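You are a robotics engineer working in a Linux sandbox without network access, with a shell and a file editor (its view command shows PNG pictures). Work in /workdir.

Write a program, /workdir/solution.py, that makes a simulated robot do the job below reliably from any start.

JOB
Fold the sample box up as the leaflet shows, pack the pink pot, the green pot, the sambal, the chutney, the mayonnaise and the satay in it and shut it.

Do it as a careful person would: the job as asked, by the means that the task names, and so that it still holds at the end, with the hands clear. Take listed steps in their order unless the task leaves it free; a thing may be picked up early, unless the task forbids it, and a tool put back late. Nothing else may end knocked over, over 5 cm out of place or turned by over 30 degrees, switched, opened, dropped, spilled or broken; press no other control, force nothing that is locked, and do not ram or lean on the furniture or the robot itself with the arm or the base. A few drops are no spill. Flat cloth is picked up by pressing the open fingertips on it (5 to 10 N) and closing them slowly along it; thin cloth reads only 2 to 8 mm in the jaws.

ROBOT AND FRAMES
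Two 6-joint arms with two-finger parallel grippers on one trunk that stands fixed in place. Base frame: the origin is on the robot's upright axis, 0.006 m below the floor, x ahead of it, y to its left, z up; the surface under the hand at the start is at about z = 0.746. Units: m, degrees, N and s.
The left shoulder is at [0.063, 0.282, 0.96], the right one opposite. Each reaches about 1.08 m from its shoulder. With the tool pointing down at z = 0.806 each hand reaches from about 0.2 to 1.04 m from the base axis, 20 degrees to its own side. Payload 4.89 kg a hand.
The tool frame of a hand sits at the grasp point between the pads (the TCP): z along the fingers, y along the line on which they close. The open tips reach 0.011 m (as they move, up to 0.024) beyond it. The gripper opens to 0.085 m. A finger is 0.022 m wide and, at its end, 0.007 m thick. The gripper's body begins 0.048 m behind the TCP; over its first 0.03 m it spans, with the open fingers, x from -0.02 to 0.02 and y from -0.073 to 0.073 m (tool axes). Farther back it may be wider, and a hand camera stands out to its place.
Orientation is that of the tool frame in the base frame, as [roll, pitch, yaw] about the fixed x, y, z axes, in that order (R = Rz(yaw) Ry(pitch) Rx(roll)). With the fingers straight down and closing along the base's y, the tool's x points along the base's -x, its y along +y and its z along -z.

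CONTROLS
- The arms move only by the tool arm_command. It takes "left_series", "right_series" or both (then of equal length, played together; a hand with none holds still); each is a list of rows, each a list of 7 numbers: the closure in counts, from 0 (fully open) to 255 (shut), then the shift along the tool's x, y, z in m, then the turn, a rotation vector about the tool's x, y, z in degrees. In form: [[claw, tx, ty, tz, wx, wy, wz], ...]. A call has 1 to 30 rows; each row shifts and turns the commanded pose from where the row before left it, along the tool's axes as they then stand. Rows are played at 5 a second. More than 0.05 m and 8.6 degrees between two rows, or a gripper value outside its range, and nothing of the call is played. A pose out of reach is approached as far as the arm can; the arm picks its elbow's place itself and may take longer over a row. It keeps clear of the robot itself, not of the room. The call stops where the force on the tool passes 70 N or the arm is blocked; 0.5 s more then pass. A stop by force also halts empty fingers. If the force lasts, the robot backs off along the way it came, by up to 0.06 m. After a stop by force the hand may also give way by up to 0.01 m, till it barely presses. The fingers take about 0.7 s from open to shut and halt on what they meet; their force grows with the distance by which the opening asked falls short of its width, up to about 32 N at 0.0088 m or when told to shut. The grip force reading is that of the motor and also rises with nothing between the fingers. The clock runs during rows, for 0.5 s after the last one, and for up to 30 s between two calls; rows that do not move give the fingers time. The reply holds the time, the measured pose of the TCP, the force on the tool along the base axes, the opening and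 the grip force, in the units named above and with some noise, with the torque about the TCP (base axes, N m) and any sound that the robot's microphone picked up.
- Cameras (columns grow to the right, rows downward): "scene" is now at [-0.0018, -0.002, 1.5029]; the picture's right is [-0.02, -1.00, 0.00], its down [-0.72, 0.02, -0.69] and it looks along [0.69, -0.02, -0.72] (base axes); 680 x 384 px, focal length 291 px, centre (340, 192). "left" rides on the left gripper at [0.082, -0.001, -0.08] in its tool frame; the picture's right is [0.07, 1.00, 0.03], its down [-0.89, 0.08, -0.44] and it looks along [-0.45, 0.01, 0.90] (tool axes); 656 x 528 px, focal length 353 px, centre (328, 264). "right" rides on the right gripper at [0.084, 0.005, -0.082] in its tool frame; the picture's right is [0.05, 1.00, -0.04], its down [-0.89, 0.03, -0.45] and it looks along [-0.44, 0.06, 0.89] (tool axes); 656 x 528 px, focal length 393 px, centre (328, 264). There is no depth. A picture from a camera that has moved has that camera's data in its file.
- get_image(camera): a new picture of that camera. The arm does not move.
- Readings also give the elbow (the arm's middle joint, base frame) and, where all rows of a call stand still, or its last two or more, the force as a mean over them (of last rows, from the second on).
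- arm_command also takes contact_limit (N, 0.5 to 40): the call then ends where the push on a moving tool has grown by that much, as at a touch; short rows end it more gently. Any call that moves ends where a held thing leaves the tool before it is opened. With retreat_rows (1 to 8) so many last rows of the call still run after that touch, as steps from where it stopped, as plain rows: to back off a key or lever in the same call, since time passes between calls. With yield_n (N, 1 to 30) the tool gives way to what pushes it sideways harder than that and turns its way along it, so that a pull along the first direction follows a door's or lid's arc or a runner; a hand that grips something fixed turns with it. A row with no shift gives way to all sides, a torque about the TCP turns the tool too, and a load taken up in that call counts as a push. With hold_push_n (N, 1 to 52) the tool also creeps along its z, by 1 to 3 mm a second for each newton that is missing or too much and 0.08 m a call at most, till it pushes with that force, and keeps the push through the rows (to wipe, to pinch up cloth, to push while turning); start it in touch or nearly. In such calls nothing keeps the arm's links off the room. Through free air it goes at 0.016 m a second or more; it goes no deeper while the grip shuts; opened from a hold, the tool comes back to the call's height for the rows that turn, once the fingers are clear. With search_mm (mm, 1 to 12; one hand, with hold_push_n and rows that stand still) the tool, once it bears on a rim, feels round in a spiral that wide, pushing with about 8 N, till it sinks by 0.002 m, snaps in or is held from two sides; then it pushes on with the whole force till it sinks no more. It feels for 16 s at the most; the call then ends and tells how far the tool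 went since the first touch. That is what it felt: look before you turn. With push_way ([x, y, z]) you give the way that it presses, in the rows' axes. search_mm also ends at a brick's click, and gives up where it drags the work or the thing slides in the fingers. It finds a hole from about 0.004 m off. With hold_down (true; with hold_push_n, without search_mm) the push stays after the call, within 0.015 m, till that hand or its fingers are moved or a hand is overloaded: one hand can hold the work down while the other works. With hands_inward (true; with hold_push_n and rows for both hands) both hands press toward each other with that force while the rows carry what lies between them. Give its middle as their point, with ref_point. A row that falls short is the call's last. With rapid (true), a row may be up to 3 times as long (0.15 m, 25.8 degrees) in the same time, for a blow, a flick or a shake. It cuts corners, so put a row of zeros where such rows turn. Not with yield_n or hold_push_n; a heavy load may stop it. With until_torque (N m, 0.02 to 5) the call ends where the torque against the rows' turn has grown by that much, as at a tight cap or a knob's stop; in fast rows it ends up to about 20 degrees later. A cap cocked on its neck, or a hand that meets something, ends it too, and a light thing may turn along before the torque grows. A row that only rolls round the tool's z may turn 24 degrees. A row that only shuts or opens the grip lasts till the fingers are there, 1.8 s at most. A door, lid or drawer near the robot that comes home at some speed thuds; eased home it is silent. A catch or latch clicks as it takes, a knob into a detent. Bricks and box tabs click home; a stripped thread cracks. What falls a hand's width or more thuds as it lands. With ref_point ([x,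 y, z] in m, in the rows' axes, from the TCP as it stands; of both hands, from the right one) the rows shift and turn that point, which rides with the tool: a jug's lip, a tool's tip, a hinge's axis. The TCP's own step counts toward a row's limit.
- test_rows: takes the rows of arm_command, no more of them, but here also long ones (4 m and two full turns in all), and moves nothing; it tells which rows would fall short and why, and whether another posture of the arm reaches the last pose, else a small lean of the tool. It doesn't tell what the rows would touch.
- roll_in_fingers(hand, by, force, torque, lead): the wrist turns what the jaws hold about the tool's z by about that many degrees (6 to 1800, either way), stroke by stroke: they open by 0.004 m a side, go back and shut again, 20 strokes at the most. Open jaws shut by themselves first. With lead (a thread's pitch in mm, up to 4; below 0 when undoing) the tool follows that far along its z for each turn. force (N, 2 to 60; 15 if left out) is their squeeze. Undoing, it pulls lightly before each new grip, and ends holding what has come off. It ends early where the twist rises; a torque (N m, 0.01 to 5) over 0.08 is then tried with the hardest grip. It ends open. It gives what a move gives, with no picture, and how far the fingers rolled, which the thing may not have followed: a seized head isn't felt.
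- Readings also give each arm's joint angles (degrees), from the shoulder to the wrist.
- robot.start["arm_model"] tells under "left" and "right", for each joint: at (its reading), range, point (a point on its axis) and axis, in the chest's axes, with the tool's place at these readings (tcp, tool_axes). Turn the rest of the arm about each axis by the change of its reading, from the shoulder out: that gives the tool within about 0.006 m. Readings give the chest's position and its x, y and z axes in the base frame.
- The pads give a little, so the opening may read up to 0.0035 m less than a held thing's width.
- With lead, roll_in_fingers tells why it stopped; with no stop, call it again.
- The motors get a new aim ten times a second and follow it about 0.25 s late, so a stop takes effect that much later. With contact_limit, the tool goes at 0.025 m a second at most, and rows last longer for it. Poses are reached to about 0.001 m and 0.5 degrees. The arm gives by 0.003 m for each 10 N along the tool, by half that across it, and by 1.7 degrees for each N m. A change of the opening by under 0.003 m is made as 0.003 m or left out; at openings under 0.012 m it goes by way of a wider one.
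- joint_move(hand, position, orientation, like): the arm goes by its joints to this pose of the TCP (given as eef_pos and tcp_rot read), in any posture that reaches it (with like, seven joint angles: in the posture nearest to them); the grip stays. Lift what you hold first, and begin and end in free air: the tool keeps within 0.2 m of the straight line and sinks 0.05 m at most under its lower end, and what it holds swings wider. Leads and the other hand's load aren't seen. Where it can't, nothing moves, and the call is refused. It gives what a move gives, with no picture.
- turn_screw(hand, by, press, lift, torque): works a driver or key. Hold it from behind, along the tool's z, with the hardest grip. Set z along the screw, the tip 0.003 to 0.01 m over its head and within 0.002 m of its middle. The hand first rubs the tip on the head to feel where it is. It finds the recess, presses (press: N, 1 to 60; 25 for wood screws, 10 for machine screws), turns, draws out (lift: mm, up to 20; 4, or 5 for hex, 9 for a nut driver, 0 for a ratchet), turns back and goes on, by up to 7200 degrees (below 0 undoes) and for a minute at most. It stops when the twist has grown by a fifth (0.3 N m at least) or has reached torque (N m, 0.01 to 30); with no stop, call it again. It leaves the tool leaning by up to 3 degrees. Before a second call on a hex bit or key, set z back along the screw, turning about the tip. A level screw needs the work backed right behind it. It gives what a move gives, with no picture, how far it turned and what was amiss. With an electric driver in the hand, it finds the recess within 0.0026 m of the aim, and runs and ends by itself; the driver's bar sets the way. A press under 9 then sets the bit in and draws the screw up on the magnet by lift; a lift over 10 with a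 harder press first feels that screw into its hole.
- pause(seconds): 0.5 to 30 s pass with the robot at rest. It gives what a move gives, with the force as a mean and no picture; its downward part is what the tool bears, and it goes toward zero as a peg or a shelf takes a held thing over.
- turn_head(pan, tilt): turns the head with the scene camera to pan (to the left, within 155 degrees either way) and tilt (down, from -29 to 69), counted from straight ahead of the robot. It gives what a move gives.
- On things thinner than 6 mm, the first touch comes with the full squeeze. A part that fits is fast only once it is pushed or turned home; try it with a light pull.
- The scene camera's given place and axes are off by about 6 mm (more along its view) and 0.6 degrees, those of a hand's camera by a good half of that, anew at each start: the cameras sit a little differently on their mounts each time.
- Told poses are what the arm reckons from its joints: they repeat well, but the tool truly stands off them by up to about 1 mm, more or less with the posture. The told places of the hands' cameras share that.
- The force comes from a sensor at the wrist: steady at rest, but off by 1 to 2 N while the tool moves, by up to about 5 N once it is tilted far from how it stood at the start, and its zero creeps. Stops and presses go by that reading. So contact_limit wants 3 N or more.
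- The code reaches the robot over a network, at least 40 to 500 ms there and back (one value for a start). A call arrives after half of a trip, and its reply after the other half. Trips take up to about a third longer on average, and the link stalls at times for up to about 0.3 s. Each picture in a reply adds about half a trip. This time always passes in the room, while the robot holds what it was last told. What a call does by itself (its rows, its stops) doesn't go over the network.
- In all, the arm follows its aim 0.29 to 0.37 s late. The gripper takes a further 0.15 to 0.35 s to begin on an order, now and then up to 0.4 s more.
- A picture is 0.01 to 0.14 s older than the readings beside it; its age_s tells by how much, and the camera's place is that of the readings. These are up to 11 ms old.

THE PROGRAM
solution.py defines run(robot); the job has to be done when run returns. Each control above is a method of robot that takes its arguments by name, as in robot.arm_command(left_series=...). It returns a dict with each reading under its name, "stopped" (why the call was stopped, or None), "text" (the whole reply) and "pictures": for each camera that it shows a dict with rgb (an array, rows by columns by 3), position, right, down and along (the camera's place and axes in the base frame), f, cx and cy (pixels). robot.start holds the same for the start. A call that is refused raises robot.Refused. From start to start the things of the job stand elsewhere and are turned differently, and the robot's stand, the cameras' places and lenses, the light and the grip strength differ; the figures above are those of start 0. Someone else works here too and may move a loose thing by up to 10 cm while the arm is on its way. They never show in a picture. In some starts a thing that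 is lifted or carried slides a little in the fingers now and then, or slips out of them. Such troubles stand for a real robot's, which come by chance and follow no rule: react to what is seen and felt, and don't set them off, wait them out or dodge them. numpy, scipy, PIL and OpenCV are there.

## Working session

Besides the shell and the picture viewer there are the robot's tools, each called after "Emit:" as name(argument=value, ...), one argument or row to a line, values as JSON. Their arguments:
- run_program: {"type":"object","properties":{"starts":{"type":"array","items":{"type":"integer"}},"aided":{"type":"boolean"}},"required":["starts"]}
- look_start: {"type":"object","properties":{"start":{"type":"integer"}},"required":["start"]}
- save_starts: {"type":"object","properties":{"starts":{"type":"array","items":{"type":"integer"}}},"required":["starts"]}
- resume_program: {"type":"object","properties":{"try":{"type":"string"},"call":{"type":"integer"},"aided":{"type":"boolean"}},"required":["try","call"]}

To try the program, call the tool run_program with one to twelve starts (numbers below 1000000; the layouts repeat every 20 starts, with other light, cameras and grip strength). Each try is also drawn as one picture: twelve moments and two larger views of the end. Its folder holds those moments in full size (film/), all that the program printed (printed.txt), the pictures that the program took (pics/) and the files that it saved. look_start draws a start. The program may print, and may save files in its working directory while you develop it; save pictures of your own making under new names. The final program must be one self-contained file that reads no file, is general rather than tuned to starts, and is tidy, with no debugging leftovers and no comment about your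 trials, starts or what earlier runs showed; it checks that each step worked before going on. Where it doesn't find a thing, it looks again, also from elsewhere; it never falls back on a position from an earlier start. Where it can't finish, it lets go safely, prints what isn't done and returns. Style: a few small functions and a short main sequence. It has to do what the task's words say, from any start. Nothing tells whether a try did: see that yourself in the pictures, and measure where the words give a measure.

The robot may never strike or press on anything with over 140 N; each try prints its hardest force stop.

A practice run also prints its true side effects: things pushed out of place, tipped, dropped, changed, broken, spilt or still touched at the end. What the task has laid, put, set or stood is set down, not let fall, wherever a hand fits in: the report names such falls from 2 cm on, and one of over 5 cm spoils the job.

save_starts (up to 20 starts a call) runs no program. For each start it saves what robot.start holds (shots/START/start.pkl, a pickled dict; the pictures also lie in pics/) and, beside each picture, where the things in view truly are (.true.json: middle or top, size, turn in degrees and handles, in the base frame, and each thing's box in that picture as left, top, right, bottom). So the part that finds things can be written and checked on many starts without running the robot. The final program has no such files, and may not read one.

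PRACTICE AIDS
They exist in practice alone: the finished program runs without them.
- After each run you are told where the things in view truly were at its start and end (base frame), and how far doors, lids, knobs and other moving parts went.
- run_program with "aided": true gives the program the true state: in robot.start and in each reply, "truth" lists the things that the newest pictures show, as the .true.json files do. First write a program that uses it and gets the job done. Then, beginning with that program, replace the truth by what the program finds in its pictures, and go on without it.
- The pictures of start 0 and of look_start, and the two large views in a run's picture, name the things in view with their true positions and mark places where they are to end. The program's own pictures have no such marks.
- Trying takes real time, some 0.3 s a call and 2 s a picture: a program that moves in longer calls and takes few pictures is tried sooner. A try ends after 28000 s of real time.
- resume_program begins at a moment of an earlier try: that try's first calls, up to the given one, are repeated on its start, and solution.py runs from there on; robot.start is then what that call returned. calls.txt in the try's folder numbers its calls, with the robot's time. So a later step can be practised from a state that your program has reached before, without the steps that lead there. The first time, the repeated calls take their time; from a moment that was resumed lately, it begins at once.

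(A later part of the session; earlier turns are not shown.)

View /workdir/v/a.png

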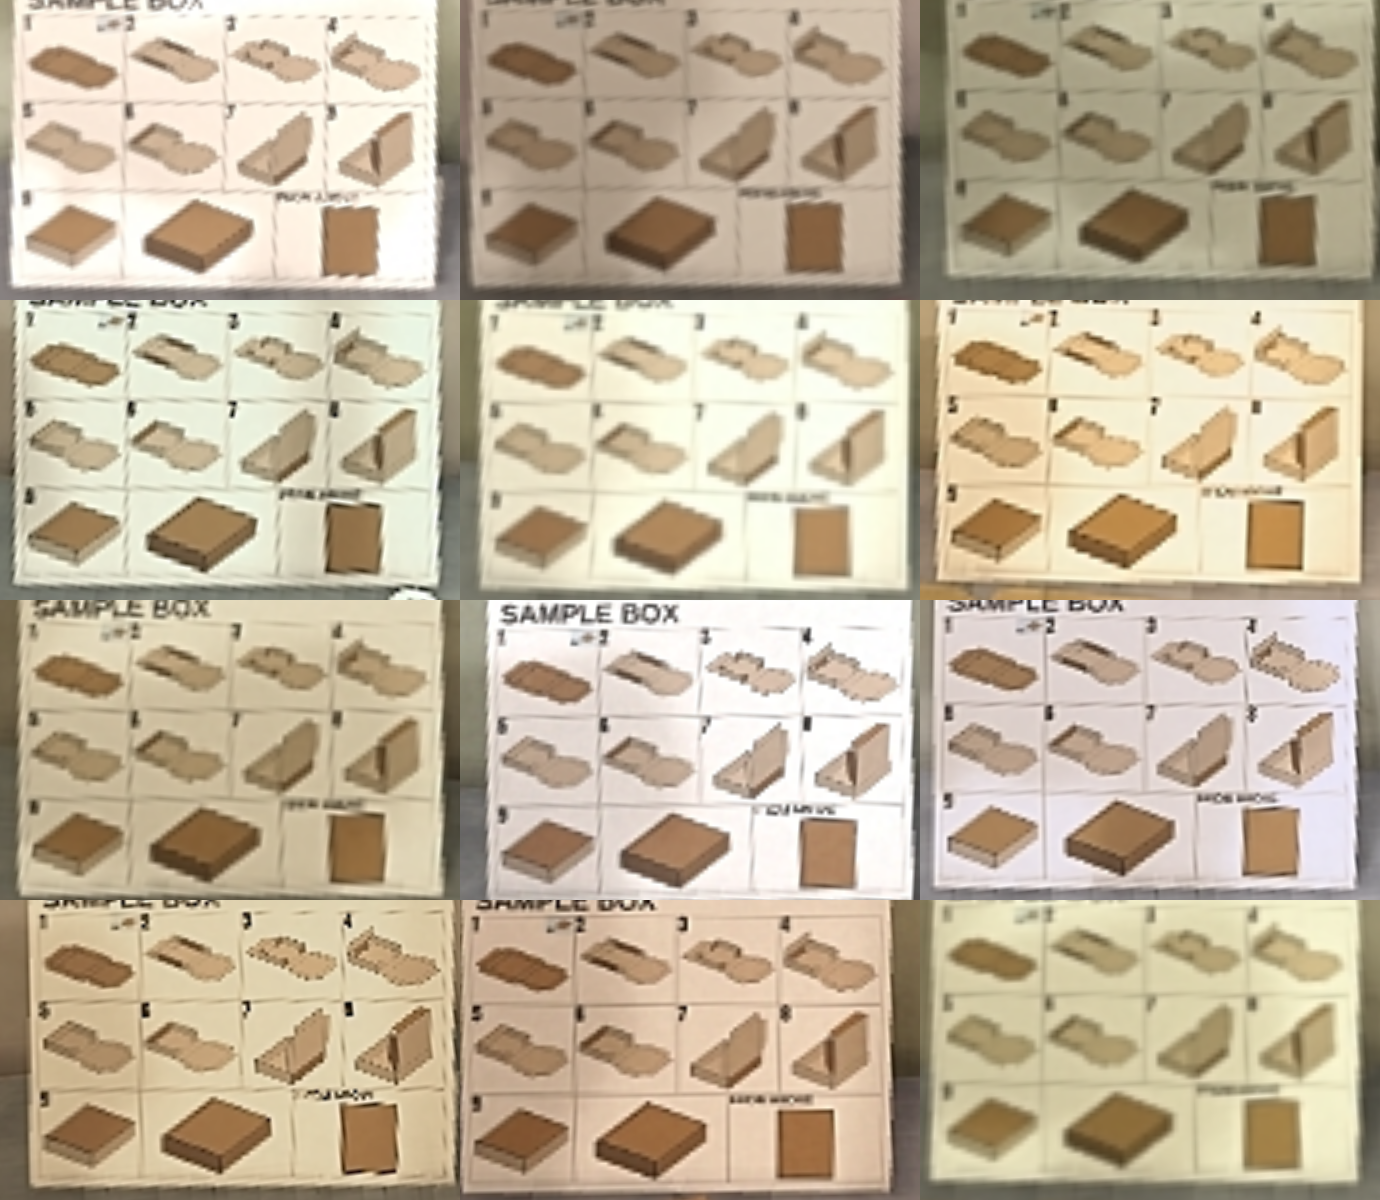

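```bash
cd /workdir && wc -l src/* && cat src/10_motion.py src/20_see.py
```

```text
  177 src/10_motion.py
  198 src/20_see.py
  407 src/30_fold.py
  239 src/40_steps.py
   53 src/80_dev.py
 1074 total
"""Fold the sample box, pack the six pots and shut the lid.

Lengths are in mm and angles in degrees. The box frame has its origin on the table under the
middle of the box's floor, y toward the lid and z up.
"""
import re

import cv2
import numpy as np
from scipy import ndimage
from scipy.optimize import least_squares
from scipy.spatial.distance import cdist
from scipy.spatial.transform import Rotation

X, Y, Z = np.eye(3)
TABLE = 746  # rough height of the table, till it has been touched


class Failure(Exception):
    """A step did not work."""


def check(condition, trouble):
    if not condition:
        raise Failure(trouble)


def vec(*values):
    return np.array(values, float)


def sin(degrees):
    return np.sin(np.radians(degrees))


def cos(degrees):
    return np.cos(np.radians(degrees))


def turn(vector):
    return Rotation.from_rotvec(vector, degrees=True).as_matrix()


# ---------------------------------------------------------------- moving

def pose(tip, lean=(0, 0), spin=0, width=0):
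    """A hand pose: the point between the fingertips, the way the wrist leans from upright,
    the spin about the fingers (0: camera toward -x, closing along y) and the opening."""
    return vec(*tip, *lean[:2], spin, width)


def tool_axes(p):
    return turn(vec(-p[4], p[3], 0)) @ turn(p[5] * Z) @ np.diag([-1, 1, -1])


def tip_reach(width):
    """How far the fingertips stand beyond the TCP."""
    return 24.3 - 0.97 * (56.93 - np.sqrt(57.15 ** 2 - (width / 2 - 5) ** 2))


def pad_pose(tip, outward, lean, spin, width):
    """The pose that puts the tip of the pad on the outward side at this point."""
    p = pose(tip, lean, spin, width)
    across = tool_axes(p)[:, 1]
    p[:3] -= np.sign(across @ outward) * across * width / 2
    return p


class Frame:
    """A place and a turn on the table."""

    def __init__(self, origin, yaw):
        self.origin, self.yaw = vec(*origin), yaw

    def to_base(self, points):
        return self.origin + np.asarray(points) @ turn(self.yaw * Z).T

    def from_base(self, points):
        return (np.asarray(points) - self.origin) @ turn(self.yaw * Z)

    def place(self, p):
        return pose(self.to_base(p[:3]), turn(self.yaw * Z)[:2, :2] @ p[3:5], p[5] + self.yaw, p[6])


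class Hand:
    """One arm with its gripper and camera."""

    def __init__(self, robot, name):
        self.robot, self.name, self.reply = robot, name, robot.start
        self.shoulder = 1000 * vec(*robot.start["arm_model"][name]["point"][0])
        self.mount, self.clicks, self.loaded, self.trouble, self.other = np.zeros(7), 0, False, "", None
        self.aim = self.measured()

    def read(self, what):
        return np.array(self.reply[f"{self.name}_{what}"], float)

    def tcp(self):
        axes = Rotation.from_euler("xyz", self.read("tcp_rot"), degrees=True).as_matrix()
        return 1000 * self.read("eef_pos"), axes

    def width(self):
        return np.clip(1000 * self.read("width"), 0, 85)

    def measured(self):
        (tcp, axes), width = self.tcp(), self.width()
        way = -axes[:2, 2]
        lean = way / max(np.hypot(*way), 1e-9) * np.degrees(np.arccos(min(1, -axes[2, 2])))
        rest = turn(vec(lean[1], -lean[0], 0)) @ -axes[:, 0]
        spin = np.degrees(np.arctan2(rest[1], rest[0]))
        return pose(tcp + axes[:, 2] * tip_reach(width), lean, spin, width)

    def move(self, *poses, step=35, **options):
        """Goes through the poses (base frame) in rows of at most step mm. Returns whether it got there."""
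        path = [self.aim]
        for p in poses:
            change = p - path[-1]
            rows = max(1, np.linalg.norm(change[:3]) / step, np.linalg.norm(change[3:6]) / min(step, 7))
            path += list(np.linspace(path[-1], p, int(np.ceil(rows)) + 1)[1:])
        path = path[1:]
        while path:
            part = path[:30]
            self.play(part, **options)
            if "held thing" in self.trouble and not self.loaded:  # only card that gave way
                part = part[:max(1, int(re.search(r"row (\d+)", self.trouble)[1]) - 1)]
            elif self.trouble:
                self.loaded &= "held thing" not in self.trouble
                return False
            path = path[len(part):]
        return True

    def play(self, poses, **options):
        """One call. A stop leaves both arms where they stand, so the other hand takes up its aim again."""
        rows = [row_between(a, b) for a, b in zip([self.aim] + poses, poses)]
        reply = self.reply = self.other.reply = self.robot.arm_command(**{f"{self.name}_series": rows}, **options)
        self.clicks += "".join(re.findall("heard:.*", reply["text"])).count("click")
        self.trouble = reply["stopped"] or ("out of reach" if "out of reach" in reply["text"] else "")
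        self.aim = poses[-1].copy()
        if self.trouble:
            self.aim[:6] = self.measured()[:6]
        if reply["stopped"]:
            wanted = self.other.aim.copy()
            self.other.aim[:6] = self.other.measured()[:6]
            if np.linalg.norm((wanted - self.other.aim)[:3]) > 5:
                self.other.move(wanted, step=4)

    def must(self, *poses, **options):
        check(self.move(*poses, **options), f"the {self.name} hand did not get there: {self.trouble}")

    def shift(self, by, **options):
        return self.move(self.aim + pose(by), **options)

    def grip(self, width, rows=4):
        """Sets the opening while the fingertips keep their height; returns the opening read."""
        self.move(*[vec(*self.aim[:6], width)] * rows)
        return self.width()

    def wait(self, seconds):
        self.reply = self.robot.pause(seconds=seconds)

    def look(self):
        return View(self.robot.get_image(camera=self.name)["pictures"][self.name], self)


def row_between(a, b):
    axes_a, axes_b = tool_axes(a), tool_axes(b)
    shift = b[:3] - axes_b[:, 2] * tip_reach(b[6]) - a[:3] + axes_a[:, 2] * tip_reach(a[6])
    twist = Rotation.from_matrix(axes_a.T @ axes_b).as_rotvec(degrees=True)
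    return [float(v) for v in (np.clip(255 - 3 * b[6], 0, 255), *(shift @ axes_a / 1000), *twist)]


def gaze(target, distance, lean=(0, 0), spin=0):
    """The pose from which the hand's camera has the target in the part of its view that the fingers leave free."""
    p = pose(target, lean, spin, 60)
    p[:3] -= tool_axes(p) @ vec(82 - distance * sin(16), 0, distance * cos(16) - 100)
    return p


# ---------------------------------------------------------------- seeing

class View:
    """A picture with its camera. A hand's camera is corrected by its mount: shift, turn and edge bias."""

    def __init__(self, picture, hand=None):
        self.rgb = np.asarray(picture["rgb"], np.float32)
        self.told_place = 1000 * vec(*picture["position"])
        self.told_axes = np.column_stack([picture[k] for k in ("right", "down", "along")])
        self.focal, self.centre = picture["f"], vec(picture["cx"], picture["cy"]) - 0.5
        self.mount = hand.mount if hand else np.zeros(7)

    def place(self):
        return self.told_place + self.told_axes @ self.mount[:3]

    def project(self, points):
        local = (points - self.place()) @ self.told_axes @ turn(self.mount[3:6])
        return self.centre + self.focal * local[..., :2] / np.maximum(local[..., 2:], 1)

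    def colours(self, pixels):
        """Colours at these pixels, NaN outside the picture."""
        at = np.moveaxis(pixels[..., ::-1], -1, 0)
        return np.stack([ndimage.map_coordinates(self.rgb[..., c], at, order=1, cval=np.nan) for c in range(3)], -1)

    def plan(self, middle, half, cell):
        """A level square around the middle as seen from straight above, and its points."""
        steps = np.arange(-half, half, cell)
        points = middle + steps[:, None, None] * X + steps[:, None] * Y
        return self.colours(self.project(points)), points


def warmth(rgb):
    """High on brown card and low on the grey table, whatever the light."""
    return np.log((rgb[..., 0] + 8) / (rgb[..., 2] + 8))


def edge_points(z, *lines):
    """Points with outward normals along level, counter-clockwise lines of card edges and their mirror images."""
    edges = []
    for line in lines:
        for a, b in zip(line, line[1:]):
            a, length = vec(*a, z), np.linalg.norm(np.subtract(b, a))
            way = (vec(*b, z) - a) / length
            edges += [[*a + s * way, *np.cross(way, Z)] for s in np.arange(3, length - 2.9, 3)]
    return np.vstack([edges, np.multiply(edges, (-1, 1, 1, -1, 1, 1))])


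FRONT_EDGES = edge_points(3, [(0, -173.3), (38, -173.3), (39.5, -176.5), (72, -176.5), (73.5, -173.3),
                              (96, -173.3), (98.7, -142)])
SIDE_EDGES = edge_points(3, [(105, -135.2), (133, -135.2), (143, -114), (143, -79), (144.7, -78), (144.7, 78),
                             (143, 79), (143, 108), (132.6, 128.3), (118, 128.3)])
WING_EDGES = edge_points(3, [(123, 149), (132.7, 170), (132.7, 257), (102, 269)])
LID_EDGES = np.vstack([WING_EDGES, edge_points(3, [(91, 283), (81, 312.1), (0, 312.1)])])
BLANK_EDGES = np.vstack([FRONT_EDGES, SIDE_EDGES, LID_EDGES])
RIM_SIDES = edge_points(45, [(102.6, -75), (102.6, 75)])
RIM_EDGES = np.vstack([RIM_SIDES, edge_points(45, [(0, -83), (100, -83)])])
POT_HEIGHT, POT_RADIUS = 30, 26


def spot_box(view, edges, middle, half, yaws):
    """The rough frame in which these edges best match the borders of card around the middle."""
    cell, size = 4, 90
    rgb, points = view.plan(middle + edges[0, 2] * Z, half + cell * size, cell)
    slope = np.nan_to_num(np.stack(np.gradient(ndimage.gaussian_filter(warmth(rgb), 1.2, truncate=2)), -1))
    slope = np.float32(slope / np.sqrt((slope ** 2).sum(-1, keepdims=True) + 0.005))
    best = (-np.inf, None)
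    for yaw in yaws:
        shape = np.zeros((2 * size + 1, 2 * size + 1, 2), np.float32)
        i, j, _ = np.rint(turn(yaw * Z) @ edges[:, :3].T / cell).astype(int) + size
        shape[i, j] = -(edges[:, 3:] @ turn(yaw * Z).T)[:, :2]
        score = cv2.matchTemplate(slope, shape, cv2.TM_CCORR) / (shape ** 2).sum()
        i, j = np.unravel_index(score.argmax(), score.shape)
        if score[i, j] > best[0]:
            best = score[i, j], Frame((*points[i + size, j + size, :2], middle[2]), yaw)
    return best[1]


def across_edges(view, points, along, outward):
    """The pixels of edge points and the unit steps in the picture that cross the edge outward."""
    pixels = view.project(points)
    way = (view.project(points + along) - pixels)[..., ::-1] * (1, -1)
    way *= np.sign(((view.project(points + outward) - pixels) * way).sum(-1, keepdims=True))
    return pixels, way / np.maximum(np.linalg.norm(way, axis=-1, keepdims=True), 1e-9)


def find_edges(view, box, edges, reach):
    """Seeks the step from card to table within reach pixels of each edge point.
    Returns the points that were found, their pixels and the directions searched."""
    points, outward = box.to_base(edges[:, :3]), box.to_base(edges[:, 3:]) - box.origin
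    pixels, way = across_edges(view, points, np.cross(Z, outward), outward)
    steps, each = np.arange(-reach - 5, reach + 5.1, 0.5), np.arange(len(edges))
    strip = pixels[:, None] + steps[:, None] * way[:, None]
    rgb = np.mean([view.colours(strip + s * way[:, None, ::-1] * (1, -1)) for s in (-1.5, 0, 1.5)], 0)
    good, rgb = np.isfinite(rgb).all((1, 2)), np.nan_to_num(rgb)
    smooth = ndimage.uniform_filter1d(rgb, 7, axis=1)
    drop = warmth(smooth[:, 4:-16]) - warmth(smooth[:, 16:-4])
    slope = -ndimage.gaussian_filter1d(rgb @ vec(1.3, 0, -1), 2, axis=1, order=1)
    at = (slope[:, 10:-10] * np.clip(drop, 0, 0.3)).argmax(1) + 10
    low, top, high = (slope[each, at + k] for k in (-1, 0, 1))
    found = steps[at] + np.clip(0.25 * (high - low) / np.maximum(2 * top - low - high, 1e-6), -0.5, 0.5)
    good &= (drop[each, at - 10] > 0.2) & (top > 1)
    good &= ((view.place() - points) * outward).sum(1) < 20              # the cut face is out of sight
    good &= smooth[each, at + 6, 2] > 0.55 * smooth[each, at - 6, 2]     # table beyond it, not a black finger
    return edges[good], (pixels + found[:, None] * way)[good], way[good]


def misfit(views, box, found):
    return np.concatenate([((view.project(box.to_base(edges[:, :3])) - pixels) * way).sum(1) + view.mount[6]
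                           for view, (edges, pixels, way) in zip(views, found)])


def fit_box(views, box, edges, calibrate=False):
    """Fits the box's frame, and if asked the camera's mount, to the edges. None if too few agree with it."""
    mount = views[0].mount[:7 * calibrate]

    def trial(x):
        mount[:] = x[3:]
        return Frame((*x[:2], box.origin[2]), x[2])

    x = prior = vec(*box.origin[:2], box.yaw, *mount)
    spread = vec(20, 20, 10, 3, 3, 3, 0.4, 0.4, 0.4, 1)[:len(x)]
    for reach in (16, 8, 4, 3):
        found = [find_edges(view, trial(x), edges, reach) for view in views]
        x = least_squares(lambda x: np.r_[misfit(views, trial(x), found), (x - prior) / spread],
                          x, loss="cauchy", f_scale=reach / 5).x
    normals = np.vstack([f[0] for f in found])[abs(misfit(views, trial(x), found)) < 1.5, 3:5]
    support = (1 + (normals ** 2).sum(0) / len(views)) / (1 + (edges[:, 3:5] ** 2).sum(0))
    LOG("   fit", x, support)  #DEV
    return trial(x) if support.min() > 0.2 else None


def outline_match(view, box, lines, outward):
    """Which of these lines of points (box frame) is seen as the border of card against the table; else the first."""
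    points = box.to_base(lines)
    pixels, way = across_edges(view, points, points[:, 1:2] - points[:, :1], box.to_base(outward) - box.origin)
    inside, outside = (np.array([view.colours(pixels + s * k * way) for k in (1, 2, 4)]) for s in (-1, 1))
    drop = np.nan_to_num(warmth(inside) - warmth(outside)).mean(0) * (outside[2, ..., 2] > 0.7 * inside[2, ..., 2])
    LOG("   fit outline", drop.mean(1).argmax(), drop.mean(1).max().round(2))  #DEV
    return np.maximum(drop.mean(1), 0.14).argmax()


def panel_angle(view, box, panel):
    """How far a panel that is hinged on a level crease stands up, by its free edge."""
    return outline_match(view, box, [panel.edge(angle)[:, :3] for angle in range(116)], panel.outward)


def ear_angle(view, box, panel, end):
    """How far an ear of a standing side is folded in, by the dark flutes in its top edge."""
    grey = np.log(view.rgb.mean(-1) + 20)
    flutes = ndimage.gaussian_filter(ndimage.grey_closing(grey, 7) - grey, 1)
    angles, scores = np.arange(0, 111, 2), []
    for lean in range(58, 93):
        inward = cos(lean) * Z - sin(lean) * panel.outward
        corner = panel.point(lean, 41.5) * (1, 0, 1) + 78.3 * end * Y + 1.5 * inward
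        ways = np.outer(cos(angles), end * Y) + np.outer(sin(angles), inward)
        pixels = view.project(box.to_base(corner + ways[:, None] * np.arange(8, 32)[:, None]))
        scores.append(np.sqrt(ndimage.map_coordinates(flutes, [pixels[..., 1], pixels[..., 0]], order=1)).mean(1))
    LOG('   fit ear', np.max(scores).round(2))  #DEV
    return angles[np.max(scores, 0, initial=0.3).argmax()]


def slopes(image, blur, faint):
    """The image's gradient, cut to length 1 where it is well over faint."""
    slope = np.nan_to_num(np.stack(np.gradient(ndimage.gaussian_filter(image, blur, truncate=2)), -1))
    return np.float32(slope / np.sqrt((slope ** 2).sum(-1, keepdims=True) + faint ** 2))


def find_pots(view, middle, half, least=0.88):
    """Middles of the pots' lids, best first: each shows a white disc, the label or the whole lid."""
    cell, size = 1.5, 20
    rgb, points = view.plan(middle + POT_HEIGHT * Z, half + 30, cell)
    slope = slopes(np.log(rgb.min(-1) + 10), 1, 0.02 * cell)
    offsets = np.moveaxis(np.mgrid[-size:size + 1, -size:size + 1], 0, -1) * cell
    distance = np.linalg.norm(offsets, axis=-1, keepdims=True) + 1e-6
    rings = [np.exp(-((distance - radius) / cell) ** 2) for radius in np.arange(15, 27.1, cell / 2)]
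    score = np.max([cv2.matchTemplate(slope, np.float32(-offsets / distance * ring / ring.sum()), cv2.TM_CCORR)
                    for ring in rings], 0)
    peaks = (score == ndimage.maximum_filter(score, 2 * size)) & (score > least)
    return points[size:-size, size:-size][peaks][np.argsort(-score[peaks])]


def find_leaflet(view, table):
    """The frame of the leaflet's foot, a long straight step from table to white; x points away from the robot."""
    cell, size = 4, 53
    rgb, points = view.plan(vec(850, 200, table), 420, cell)
    slope, best = slopes(np.log(rgb.min(-1) + 10), 1.5, 0.04), (0.4, None)
    for yaw in range(-30, 31):
        shape = np.zeros((2 * size + 1, 2 * size + 1, 2), np.float32)
        i, j, _ = np.rint(np.outer(turn(yaw * Z)[:, 1], np.arange(-52, 53))).astype(int) + size
        shape[i, j] = cos(yaw), sin(yaw)
        score = cv2.matchTemplate(slope, shape, cv2.TM_CCORR) / (shape ** 2).sum()
        i, j = np.unravel_index(score.argmax(), score.shape)
        if score[i, j] > best[0]:
            best = score[i, j], Frame(points[i + size, j + size], yaw)
    return best[1]
```

```bash
cd /workdir && cat src/30_fold.py
```

```text
# ---------------------------------------------------------------- the two hands at the box

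class Bench:
    """The two hands and what is known of the things between them."""

    def __init__(self, robot):
        self.robot, self.left, self.right = robot, Hand(robot, "left"), Hand(robot, "right")
        self.left.other, self.right.other = self.right, self.left
        self.box = self.leaflet = self.sides = None
        self.edges, self.headroom, self.head_error = BLANK_EDGES, 110, np.zeros(3)
        self.packed, self.pot_widths = 0, []

    def go(self, hand, *poses, **options):
        """Moves through poses given in the box frame."""
        hand.must(*map(self.box.place, poses), **options)

    def rise(self, hand, height):
        climb = (self.box.origin[2] if self.box else TABLE) + height - hand.aim[2]
        if climb > 1:
            hand.shift(climb * Z, step=20)

    def come_down(self, hand, p):
        """Goes to a pose in the box frame from straight above it, without bearing on anything."""
        self.rise(hand, self.headroom)
        self.go(hand, *[vec(*p[:2], max(z, p[2]), *p[3:]) for z in (self.headroom, 70, 70)])
        self.go(hand, p, step=5, contact_limit=12)

    def park(self, *hands):
        """Takes hands, the upper one first, out of the other's way and the head's view."""
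        for hand in sorted(hands, key=lambda hand: -hand.aim[2]):
            self.rise(hand, self.headroom + 40)
            home = pose((430, hand.shoulder[1], 1050))
            if not np.allclose(hand.aim, home, atol=5):
                hand.move(home)

    def survey(self):
        """The view from the head, set right by where the hand's camera found the blank."""
        self.park(self.left, self.right)
        view = View(self.robot.get_image(camera="scene")["pictures"]["scene"])
        view.told_place += self.head_error
        return view

    def follow(self, hand, y, distance=370, lean=None):
        """Looks where the box lies now, at this part of its length."""
        lean = lean or ((8, 0) if hand is self.left else (0, -12))
        self.rise(hand, self.headroom)
        for farther in (0, 70, 0, 140):
            self.go(hand, gaze((0, y, 0), distance + farther, lean))
            view, last = hand.look(), self.box
            box = fit_box([view], last, self.edges)
            if not box or np.linalg.norm(box.origin - last.origin) > 12:
                rough = spot_box(view, self.edges, last.origin, 140, last.yaw + np.arange(-44, 45, 2))
                box = fit_box([view], rough, self.edges)
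            self.box = box or last
            if box and np.linalg.norm(box.origin - last.origin) < 25:
                return view
        raise Failure("the box is lost from sight")

    def watch(self):
        """Looks at the folded box with the left hand, from where it is not in the right one's way."""
        return self.follow(self.left, 0, 480, (0, 32))

    def is_at(self, hand, p):
        off = hand.measured() - self.box.place(p)
        return np.hypot(*off[:2]) < 8 and off[2] < 20

    def press(self, hand, p, force=38):
        """Presses down with this force and eases off the sideways push that the arm's give adds."""
        self.come_down(hand, p + pose(22 * Z))
        self.go(hand, p, step=4)
        for _ in range(2):
            hand.shift(np.clip(0.4 * (hand.read("wrist_force") - force * Z), -8, 8), step=3)
        REP("hold", hand)  #DEV

    def hold(self, hand, p, y):
        """Presses the box to the table with one hand, then looks at it with the other."""
        if not self.is_at(hand, p):
            self.park(hand.other)
            self.press(hand, p)
            self.follow(hand.other, y)
            check(self.is_at(hand, p), "the box moved under the hand")

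    def let_go(self):
        """Sets down what is carried, opens what is pinched and takes both hands away."""
        for hand in (self.left, self.right):
            if hand.loaded:
                hand.shift(-70 * Z, step=4, contact_limit=4)
            hand.loaded = False
            if hand.width() > hand.aim[6] + 1.5:
                hand.grip(min(85, hand.width() + 14))
        self.park(self.left, self.right)


def pressing(y, lean, x=0):
    """Shut fingers that press on flat card, with the camera on their low side."""
    return pose((x, y, -8), lean, np.degrees(np.arctan2(-lean[1], -lean[0])))


ON_THE_FLOOR = pressing(50, 28 * Y)


def make_room(frame, outline, leaflet, pots, gap):
    """Shifts a frame away from the leaflet and to the left of the pots till the outline clears them."""
    middle, half = (outline.max(0) + outline.min(0)) / 2, np.ptp(outline, axis=0) / 2 + POT_RADIUS + gap
    while True:
        if leaflet.from_base(frame.to_base(outline))[:, 0].max() > -10 - gap:
            frame.origin -= turn(leaflet.yaw * Z) @ (3 * X)
        elif (abs(frame.from_base(pots) - middle) < half)[:, :2].all(1).any():
            frame.origin += 3 * Y
        else:
            return frame


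def slide_box(bench, hand, grip, outline):
    """Pinches a wall and slides the box by it to where both hands reach all round it."""
    pots = pots_on_table(bench)
    bench.follow(hand, 60)
    bench.come_down(hand, grip)
    check(hand.grip(0, 7) > 1.5, "the fingers missed the wall")
    start, outline = bench.box, outline[:, :3]
    goal = make_room(Frame((575, 110, start.origin[2]), 4), outline, bench.leaflet, pots, 50)
    frames = [make_room(Frame(start.origin + s * (goal.origin - start.origin), start.yaw + s * (goal.yaw - start.yaw)),
                        outline, bench.leaflet, pots, 15) for s in np.linspace(0, 1, 13)]
    hand.move(*[frame.place(vec(*grip[:6], 0)) for frame in frames], step=6)
    bench.box = min(frames, key=lambda frame: np.linalg.norm((frame.place(grip) - hand.aim)[:6]))
    REP("carried %s" % goal.origin, hand)  #DEV
    hand.grip(50)
    bench.follow(hand, 60)
    check(np.linalg.norm(bench.box.origin - goal.origin) < 15 and abs(bench.box.yaw - goal.yaw) < 4,
          "the box did not follow the hand")


# ---------------------------------------------------------------- folding

class Panel:
    """A panel that lies flat at first: a point of its crease, the way to its free edge, how far that is
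    and how far it runs to both sides."""

    def __init__(self, crease, outward, length, span):
        self.crease, self.outward, self.length, self.span = vec(*crease, 0), outward, length, span

    def point(self, angle, radius):
        """A point of its outer face when it is folded up by this angle."""
        return self.crease + (radius * cos(angle) + 1.5 * sin(angle)) * self.outward \
            + (1.5 + radius * sin(angle) - 1.5 * cos(angle)) * Z

    def edge(self, angle):
        """The points of its free edge with their outward normal."""
        along = abs(np.cross(Z, self.outward))
        return np.array([[*self.point(angle, self.length) + s * along, *self.outward] for s in range(*self.span, 3)])

    def pad(self, out, height, lean):
        """The open hand astride the free edge, with its outer pad so far out from the crease and so high."""
        return self.pad_at(self.crease + out * self.outward + height * Z, lean)

    def pad_at(self, point, lean):
        return pad_pose(point, self.outward, lean * self.outward, -90 * abs(self.outward[0]), 55)


SIDES = [Panel((101.5 * s, 20), s * X, 43.2, (-95, 55)) for s in (-1, 1)]
WINGS = [Panel((97.3 * s, 218), s * X, 35.4, (-45, 38)) for s in (-1, 1)]
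FLAP = Panel((0, 277.8), Y, 34.3, (-75, 75))
FRONT = Panel((0, -81.5), -Y, 91.8, (-36, 36))
ROLL = Panel((0, -115), -Y, 58.3, (-36, 36))
TRAY = Panel((0, 81.5), -Y, 164.5, (-80, 80))


def prise(bench, hand, panel, force):
    """Lifts a flat panel by the friction of a pad on its cut edge, so far that it stays off the table."""
    edge, push = panel.length, 8
    bench.come_down(hand, panel.pad(edge + 6, 8, 7))
    bench.go(hand, panel.pad(edge + 6, -1, 7), panel.pad(edge - push, -1, 7), step=3)
    push += np.clip((force - hand.read("wrist_force") @ turn(bench.box.yaw * Z) @ panel.outward) / 1.5, 0, 6)
    bench.go(hand, panel.pad(edge - push, -1, 7), step=3)
    REP(" pushed", hand)  #DEV
    arc = [panel.pad(edge * cos(a) - push - a / 20, edge * sin(a) - 1, 7 + a / 4) for a in range(4, 53, 4)]
    bench.go(hand, *arc, step=4)
    REP(" lifted", hand)  #DEV
    bench.go(hand, panel.pad(edge + 6, 0.7 * edge, 20), panel.pad(edge + 6, 2, 20), step=8)


def overfold(bench, hand, panel, over):
    """Goes under a raised panel and pushes it over to this angle, from which it springs back."""
    edge, radius = panel.length, panel.length - 10
    under = [panel.pad(edge - 4, 2, 20), panel.pad(0.8 * edge, 0.29 * edge, 20), panel.pad_at(panel.point(35, radius), 20)]
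    arc = [panel.pad_at(panel.point(a, radius), np.clip(42 - 0.4 * a, 8, 20)) for a in np.linspace(50, over, 9)]
    bench.go(hand, *under, *arc, step=5)
    hand.wait(8)
    REP(" over %d" % over, hand)  #DEV
    bench.go(hand, *arc[::-1], step=7)


def fold_up(bench, panel, over, least):
    """Folds a panel with the left hand, harder each time, till it rests at the least angle; returns its angle."""
    for force in (15, 18, 21):
        prise(bench, bench.left, panel, force)
        overfold(bench, bench.left, panel, over)
        view = bench.follow(bench.left, np.clip(panel.crease[1] - 25, 50, 240))
        angle = panel_angle(view, bench.box, panel)
        REP("seen at %d" % angle)  #DEV
        if angle >= least:
            return angle
        if angle > 45:
            over = min(over + (least + 4 - angle) / 0.6, 175)
    raise Failure("the card does not stay up")


def fold_ear(bench, hand, panel, end, over):
    """Sweeps an ear of a standing side inward with the shut fingers, so far that it stays there."""
    def behind(angle):
        along = cos(angle) * end * Y - sin(angle) * panel.outward
        back = sin(angle) * end * Y + cos(angle) * panel.outward
        point = 105 * panel.outward + vec(0, 78 * end, 20) + 35 * along + (1.5 + abs(back) @ (12, 11, 0)) * back
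        return pose(point, 8 * end * Y, -90 * end)

    bench.come_down(hand, behind(-18))
    bench.go(hand, *map(behind, np.linspace(0, over, 11)), step=8)
    hand.wait(4)
    bench.go(hand, *map(behind, np.linspace(over, 55, 6)), step=12)
    view = bench.follow(hand, 10 + 50 * end)
    REP("ear seen at %d" % ear_angle(view, bench.box, panel, end))  #DEV
    check(ear_angle(view, bench.box, panel, end) > 62, "the ear does not stay folded in")


def square_the_sides(bench):
    """Pulls the sides upright, which slides their ears into the front wall."""
    for panel in SIDES:
        astride = pose(106 * panel.outward + (0, 25, 18), 25 * Y, -90, 45)
        upright = pose(101 * panel.outward + (0, 25, 18), 25 * Y - 2 * panel.outward, -90)
        bench.come_down(bench.left, astride)
        bench.go(bench.left, *[upright] * 10)
        REP("ratchet", bench.left)  #DEV
        bench.go(bench.left, *[astride] * 4)


def pinch_front_wall(bench):
    """Draws the inner wall down with one pad. Rocking the pinch frees its tabs from the floor, then sinks them."""
    def rock(lean, height, rows):
        hand.move(*[bench.box.place(pose((0, -79, height), lean * Y))] * rows, step=4)
        REP("rock %d" % lean, hand)  #DEV
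        return hand.width()

    hand = bench.right
    for outer, inner, z in ((-65, -50, 49), (-85, -50, 49), (-105, -50, 49), (-105, -50, 36), (-86, -51, 32),
                            (-85, -54, 18), (-84, -57, 14), (-84, -64, 16), (-83, -68, 21), (-83, -73, 23)):
        hand.move(*[bench.box.place(pose((0, (outer + inner) / 2, z), width=inner - outer))] * 3, step=4)
    for lean in (0, -6) * 6:
        thickness = rock(lean, 23, 15)
        if thickness < 9.9:
            break
    for lean in (0, 4, 8, 0):
        rock(lean, 16, 6)
    hand.grip(56)
    check(4 < thickness < 12, "the front wall is not rolled over the ears")


def seat_front_wall(bench, x=0):
    above = pose((x, -77, 56))
    bench.come_down(bench.right, above)
    bench.go(bench.right, *[pose((x, -76, 30))] * 8, step=3)
    REP("seat", bench.right)  #DEV
    bench.go(bench.right, above, step=6)


def tray_is_tipped(bench):
    bench.go(bench.right, gaze((0, 0, 0), 440, (0, -12)))
    angle = panel_angle(bench.right.look(), bench.box, TRAY)
    REP("tray seen at %d" % angle)  #DEV
    return angle > 28


def lid_point(wall, lid, along, out=1.5):
    """A point so far along the lid and out from it, with the back wall and the lid folded by these angles."""
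    angle = wall + lid
    return vec(0, 81.5 + 43 * cos(wall) + along * cos(angle) + out * sin(angle),
               1.5 + 43 * sin(wall) + along * sin(angle) - out * cos(angle))


def behind_lid(wall, lid, along=105):
    """The shut fingers against the lid's outside: with their tips, or with their flank under its edge."""
    p = pose(lid_point(wall, lid, along), 30 * Y, -90)
    if wall + lid < 60:
        p[:3] = lid_point(wall, lid, 154.5) + (154.5 - along) * tool_axes(p)[:, 2]
    return p + pose(11 * tool_axes(p)[:, 0])


def on_front_wall(lean, height=-7):
    """The shut fingers on the front wall's top, with their flank flush with its inside."""
    return pose((0, -83 + 2.5 * cos(lean), 46 + 2.5 * sin(lean) + height), -lean * Y, 90)


# ---------------------------------------------------------------- packing

SLOTS = np.array([(x, y, 3 + POT_HEIGHT) for x, y in ((60, 34), (0, 34), (60, -32), (-60, 34), (0, -32), (-60, -32))])
OPEN_HAND = np.array([(i * x, j * y, -up) for i in (-1, 0, 1) for j in (-1, 1)
                      for x, y, up in ((11, 40, 0), (11, 47, 18), (11, 47, 33), (15, 58, 55), (20, 68, 80), (35, 45, 120))])


def pots_on_table(bench):
    return find_pots(bench.survey(), vec(700, -50, bench.box.origin[2]), 450)


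def round_pot(top, lean, spin, width):
    """The fingers on both sides of a pot's lid. They lean toward the camera, which lets the arm reach farther."""
    p = pose(top - 2 * Z, -lean * vec(cos(spin), sin(spin)), spin, width)
    return p + pose(14 * tool_axes(p)[:, 2])


def best_grasp(bench, pot, others):
    """The lean and spin within reach that keep the open hand clearest of other pots, the box and the leaflet."""
    leaflet = bench.leaflet.to_base([(0.57 * z, y, z) for z in range(0, 150, 10) for y in range(-210, 211, 10)])
    walls = np.vstack([leaflet, bench.box.to_base(RIM_EDGES[:, :3])])

    def merit(grasp):
        p = round_pot(pot, *grasp, 66)
        hand, wrist = p[:3] + OPEN_HAND @ tool_axes(p).T, p[:3] - 235 * tool_axes(p)[:, 2]
        room = min(cdist(hand, walls).min(), cdist(hand, others).min(initial=99) - POT_RADIUS, 18)
        stretch = max(0, np.linalg.norm((wrist - bench.right.shoulder)[:2]) - 900)
        return room - stretch - 0.3 * grasp[0] - 0.02 * abs(grasp[1] - 45)

    return max(((lean, spin) for lean in range(0, 36, 7) for spin in range(-45, 135, 15)), key=merit)


def loose(bench, pots):
    """Those of the pots that are not yet set in their places."""
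    return pots[cdist(bench.box.from_base(pots), SLOTS[:bench.packed]).min(1, initial=99) > 25]


def next_pot(bench):
    """A pot that fell in the box, else the farthest on the table."""
    pots = loose(bench, pots_in_box(bench))
    if not len(pots):
        pots = loose(bench, pots_on_table(bench))
    for x, y in ((500, -100), (800, -100), (800, -330), (500, -330), (450, 120), (760, 120)):
        if not len(pots):
            spot = vec(x, y, bench.box.origin[2])
            bench.right.move(gaze(spot, 380, (0, -10)))
            pots = loose(bench, find_pots(bench.right.look(), spot, 250))
    check(len(pots), "a pot is nowhere to be seen")
    return max(pots, key=lambda pot: np.linalg.norm(pot - bench.right.shoulder))


def pots_in_box(bench):
    pots = find_pots(bench.watch(), bench.box.origin + 3 * Z, 110)
    return pots[(abs(bench.box.from_base(pots)[:, :2]) < (90, 70)).all(1)]


def pick_up(bench, pot):
    """Closes in on a pot till it is seen between the fingers, or twice at one place, and grips it. Returns the lean."""
    hand = bench.right
    for attempt in range(4):
        bench.rise(hand, 110)
        hand.move(gaze(pot, 290, (-12, -8), 30))
        pots = loose(bench, find_pots(hand.look(), pot - POT_HEIGHT * Z, 160))
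        check(len(pots), "a pot is gone from its place")
        distances = np.linalg.norm(pots - pot, axis=1)
        pot = pots[distances.argmin()]
        grasp = best_grasp(bench, pot, np.delete(pots, distances.argmin(), 0))
        hand.move(round_pot(pot + 100 * Z, *grasp, 66))
        hand.must(round_pot(pot + 45 * Z, *grasp, 66))
        near = find_pots(hand.look(), pot - POT_HEIGHT * Z, 12, least=0.68)
        REP("hover %s %s %s" % (grasp, pot, near - pot), hand)  #DEV
        if len(near) or (attempt and distances.min() < 6):
            pot = near[0] if len(near) else pot
            hand.must(round_pot(pot + 25 * Z, *grasp, 66), round_pot(pot, *grasp, 66), step=5, contact_limit=6)
            close_lightly(bench, hand)
            return grasp[0]
    raise Failure("a pot is not under the hand")


def close_lightly(bench, hand):
    """Closes on a pot till it is just felt. Each step starts from wider, since the jaws make no small ones."""
    width = max(bench.pot_widths, default=51) + 2.5
    for _ in range(32):
        hand.move(*[vec(*hand.aim[:6], opening) for opening in [width + 4] * 4 + [width] * 5])
        squeeze = hand.read("grip_force")
        if 1.5 < squeeze < 8:
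            REP(" grip %d %.1f" % (width, squeeze), hand)  #DEV
            hand.loaded = True
            bench.pot_widths.append(width)
            return
        width += 0.3 if squeeze >= 8 else -0.5
    raise Failure("the fingers missed a pot")


def set_in_box(bench, lean):
    """Carries the pot low over the others, lifts it just over the box's wall and lowers it to the floor."""
    hand = bench.right
    bench.watch()
    place = round_pot(SLOTS[bench.packed], lean, 45, hand.aim[6])
    above = bench.box.place(place + pose(52 * Z))
    path = np.linspace(hand.aim, above, 12)
    from_rim = cdist(bench.box.from_base(path[:, :3])[:, :2], RIM_EDGES[:, :2]).min(1)
    path[:, 2] = above[2] - np.clip(from_rim - 60, 0, 12)
    hand.must(path[0], step=10)
    hand.must(*path[1:], step=18)
    hand.move(bench.box.place(place - pose(3 * Z)), step=4, contact_limit=4)
    REP("down", hand)  #DEV
    check(hand.loaded and above[2] - hand.aim[2] > 40, "a pot did not get down to the box's floor")
    hand.loaded = False
    hand.grip(hand.width() + 9)
    bench.park(hand)
    pots = bench.box.from_base(pots_in_box(bench))
    check(cdist(pots, SLOTS[[bench.packed]]).min(initial=99) < 15, "a pot does not stand in its place")
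    bench.packed += 1
```

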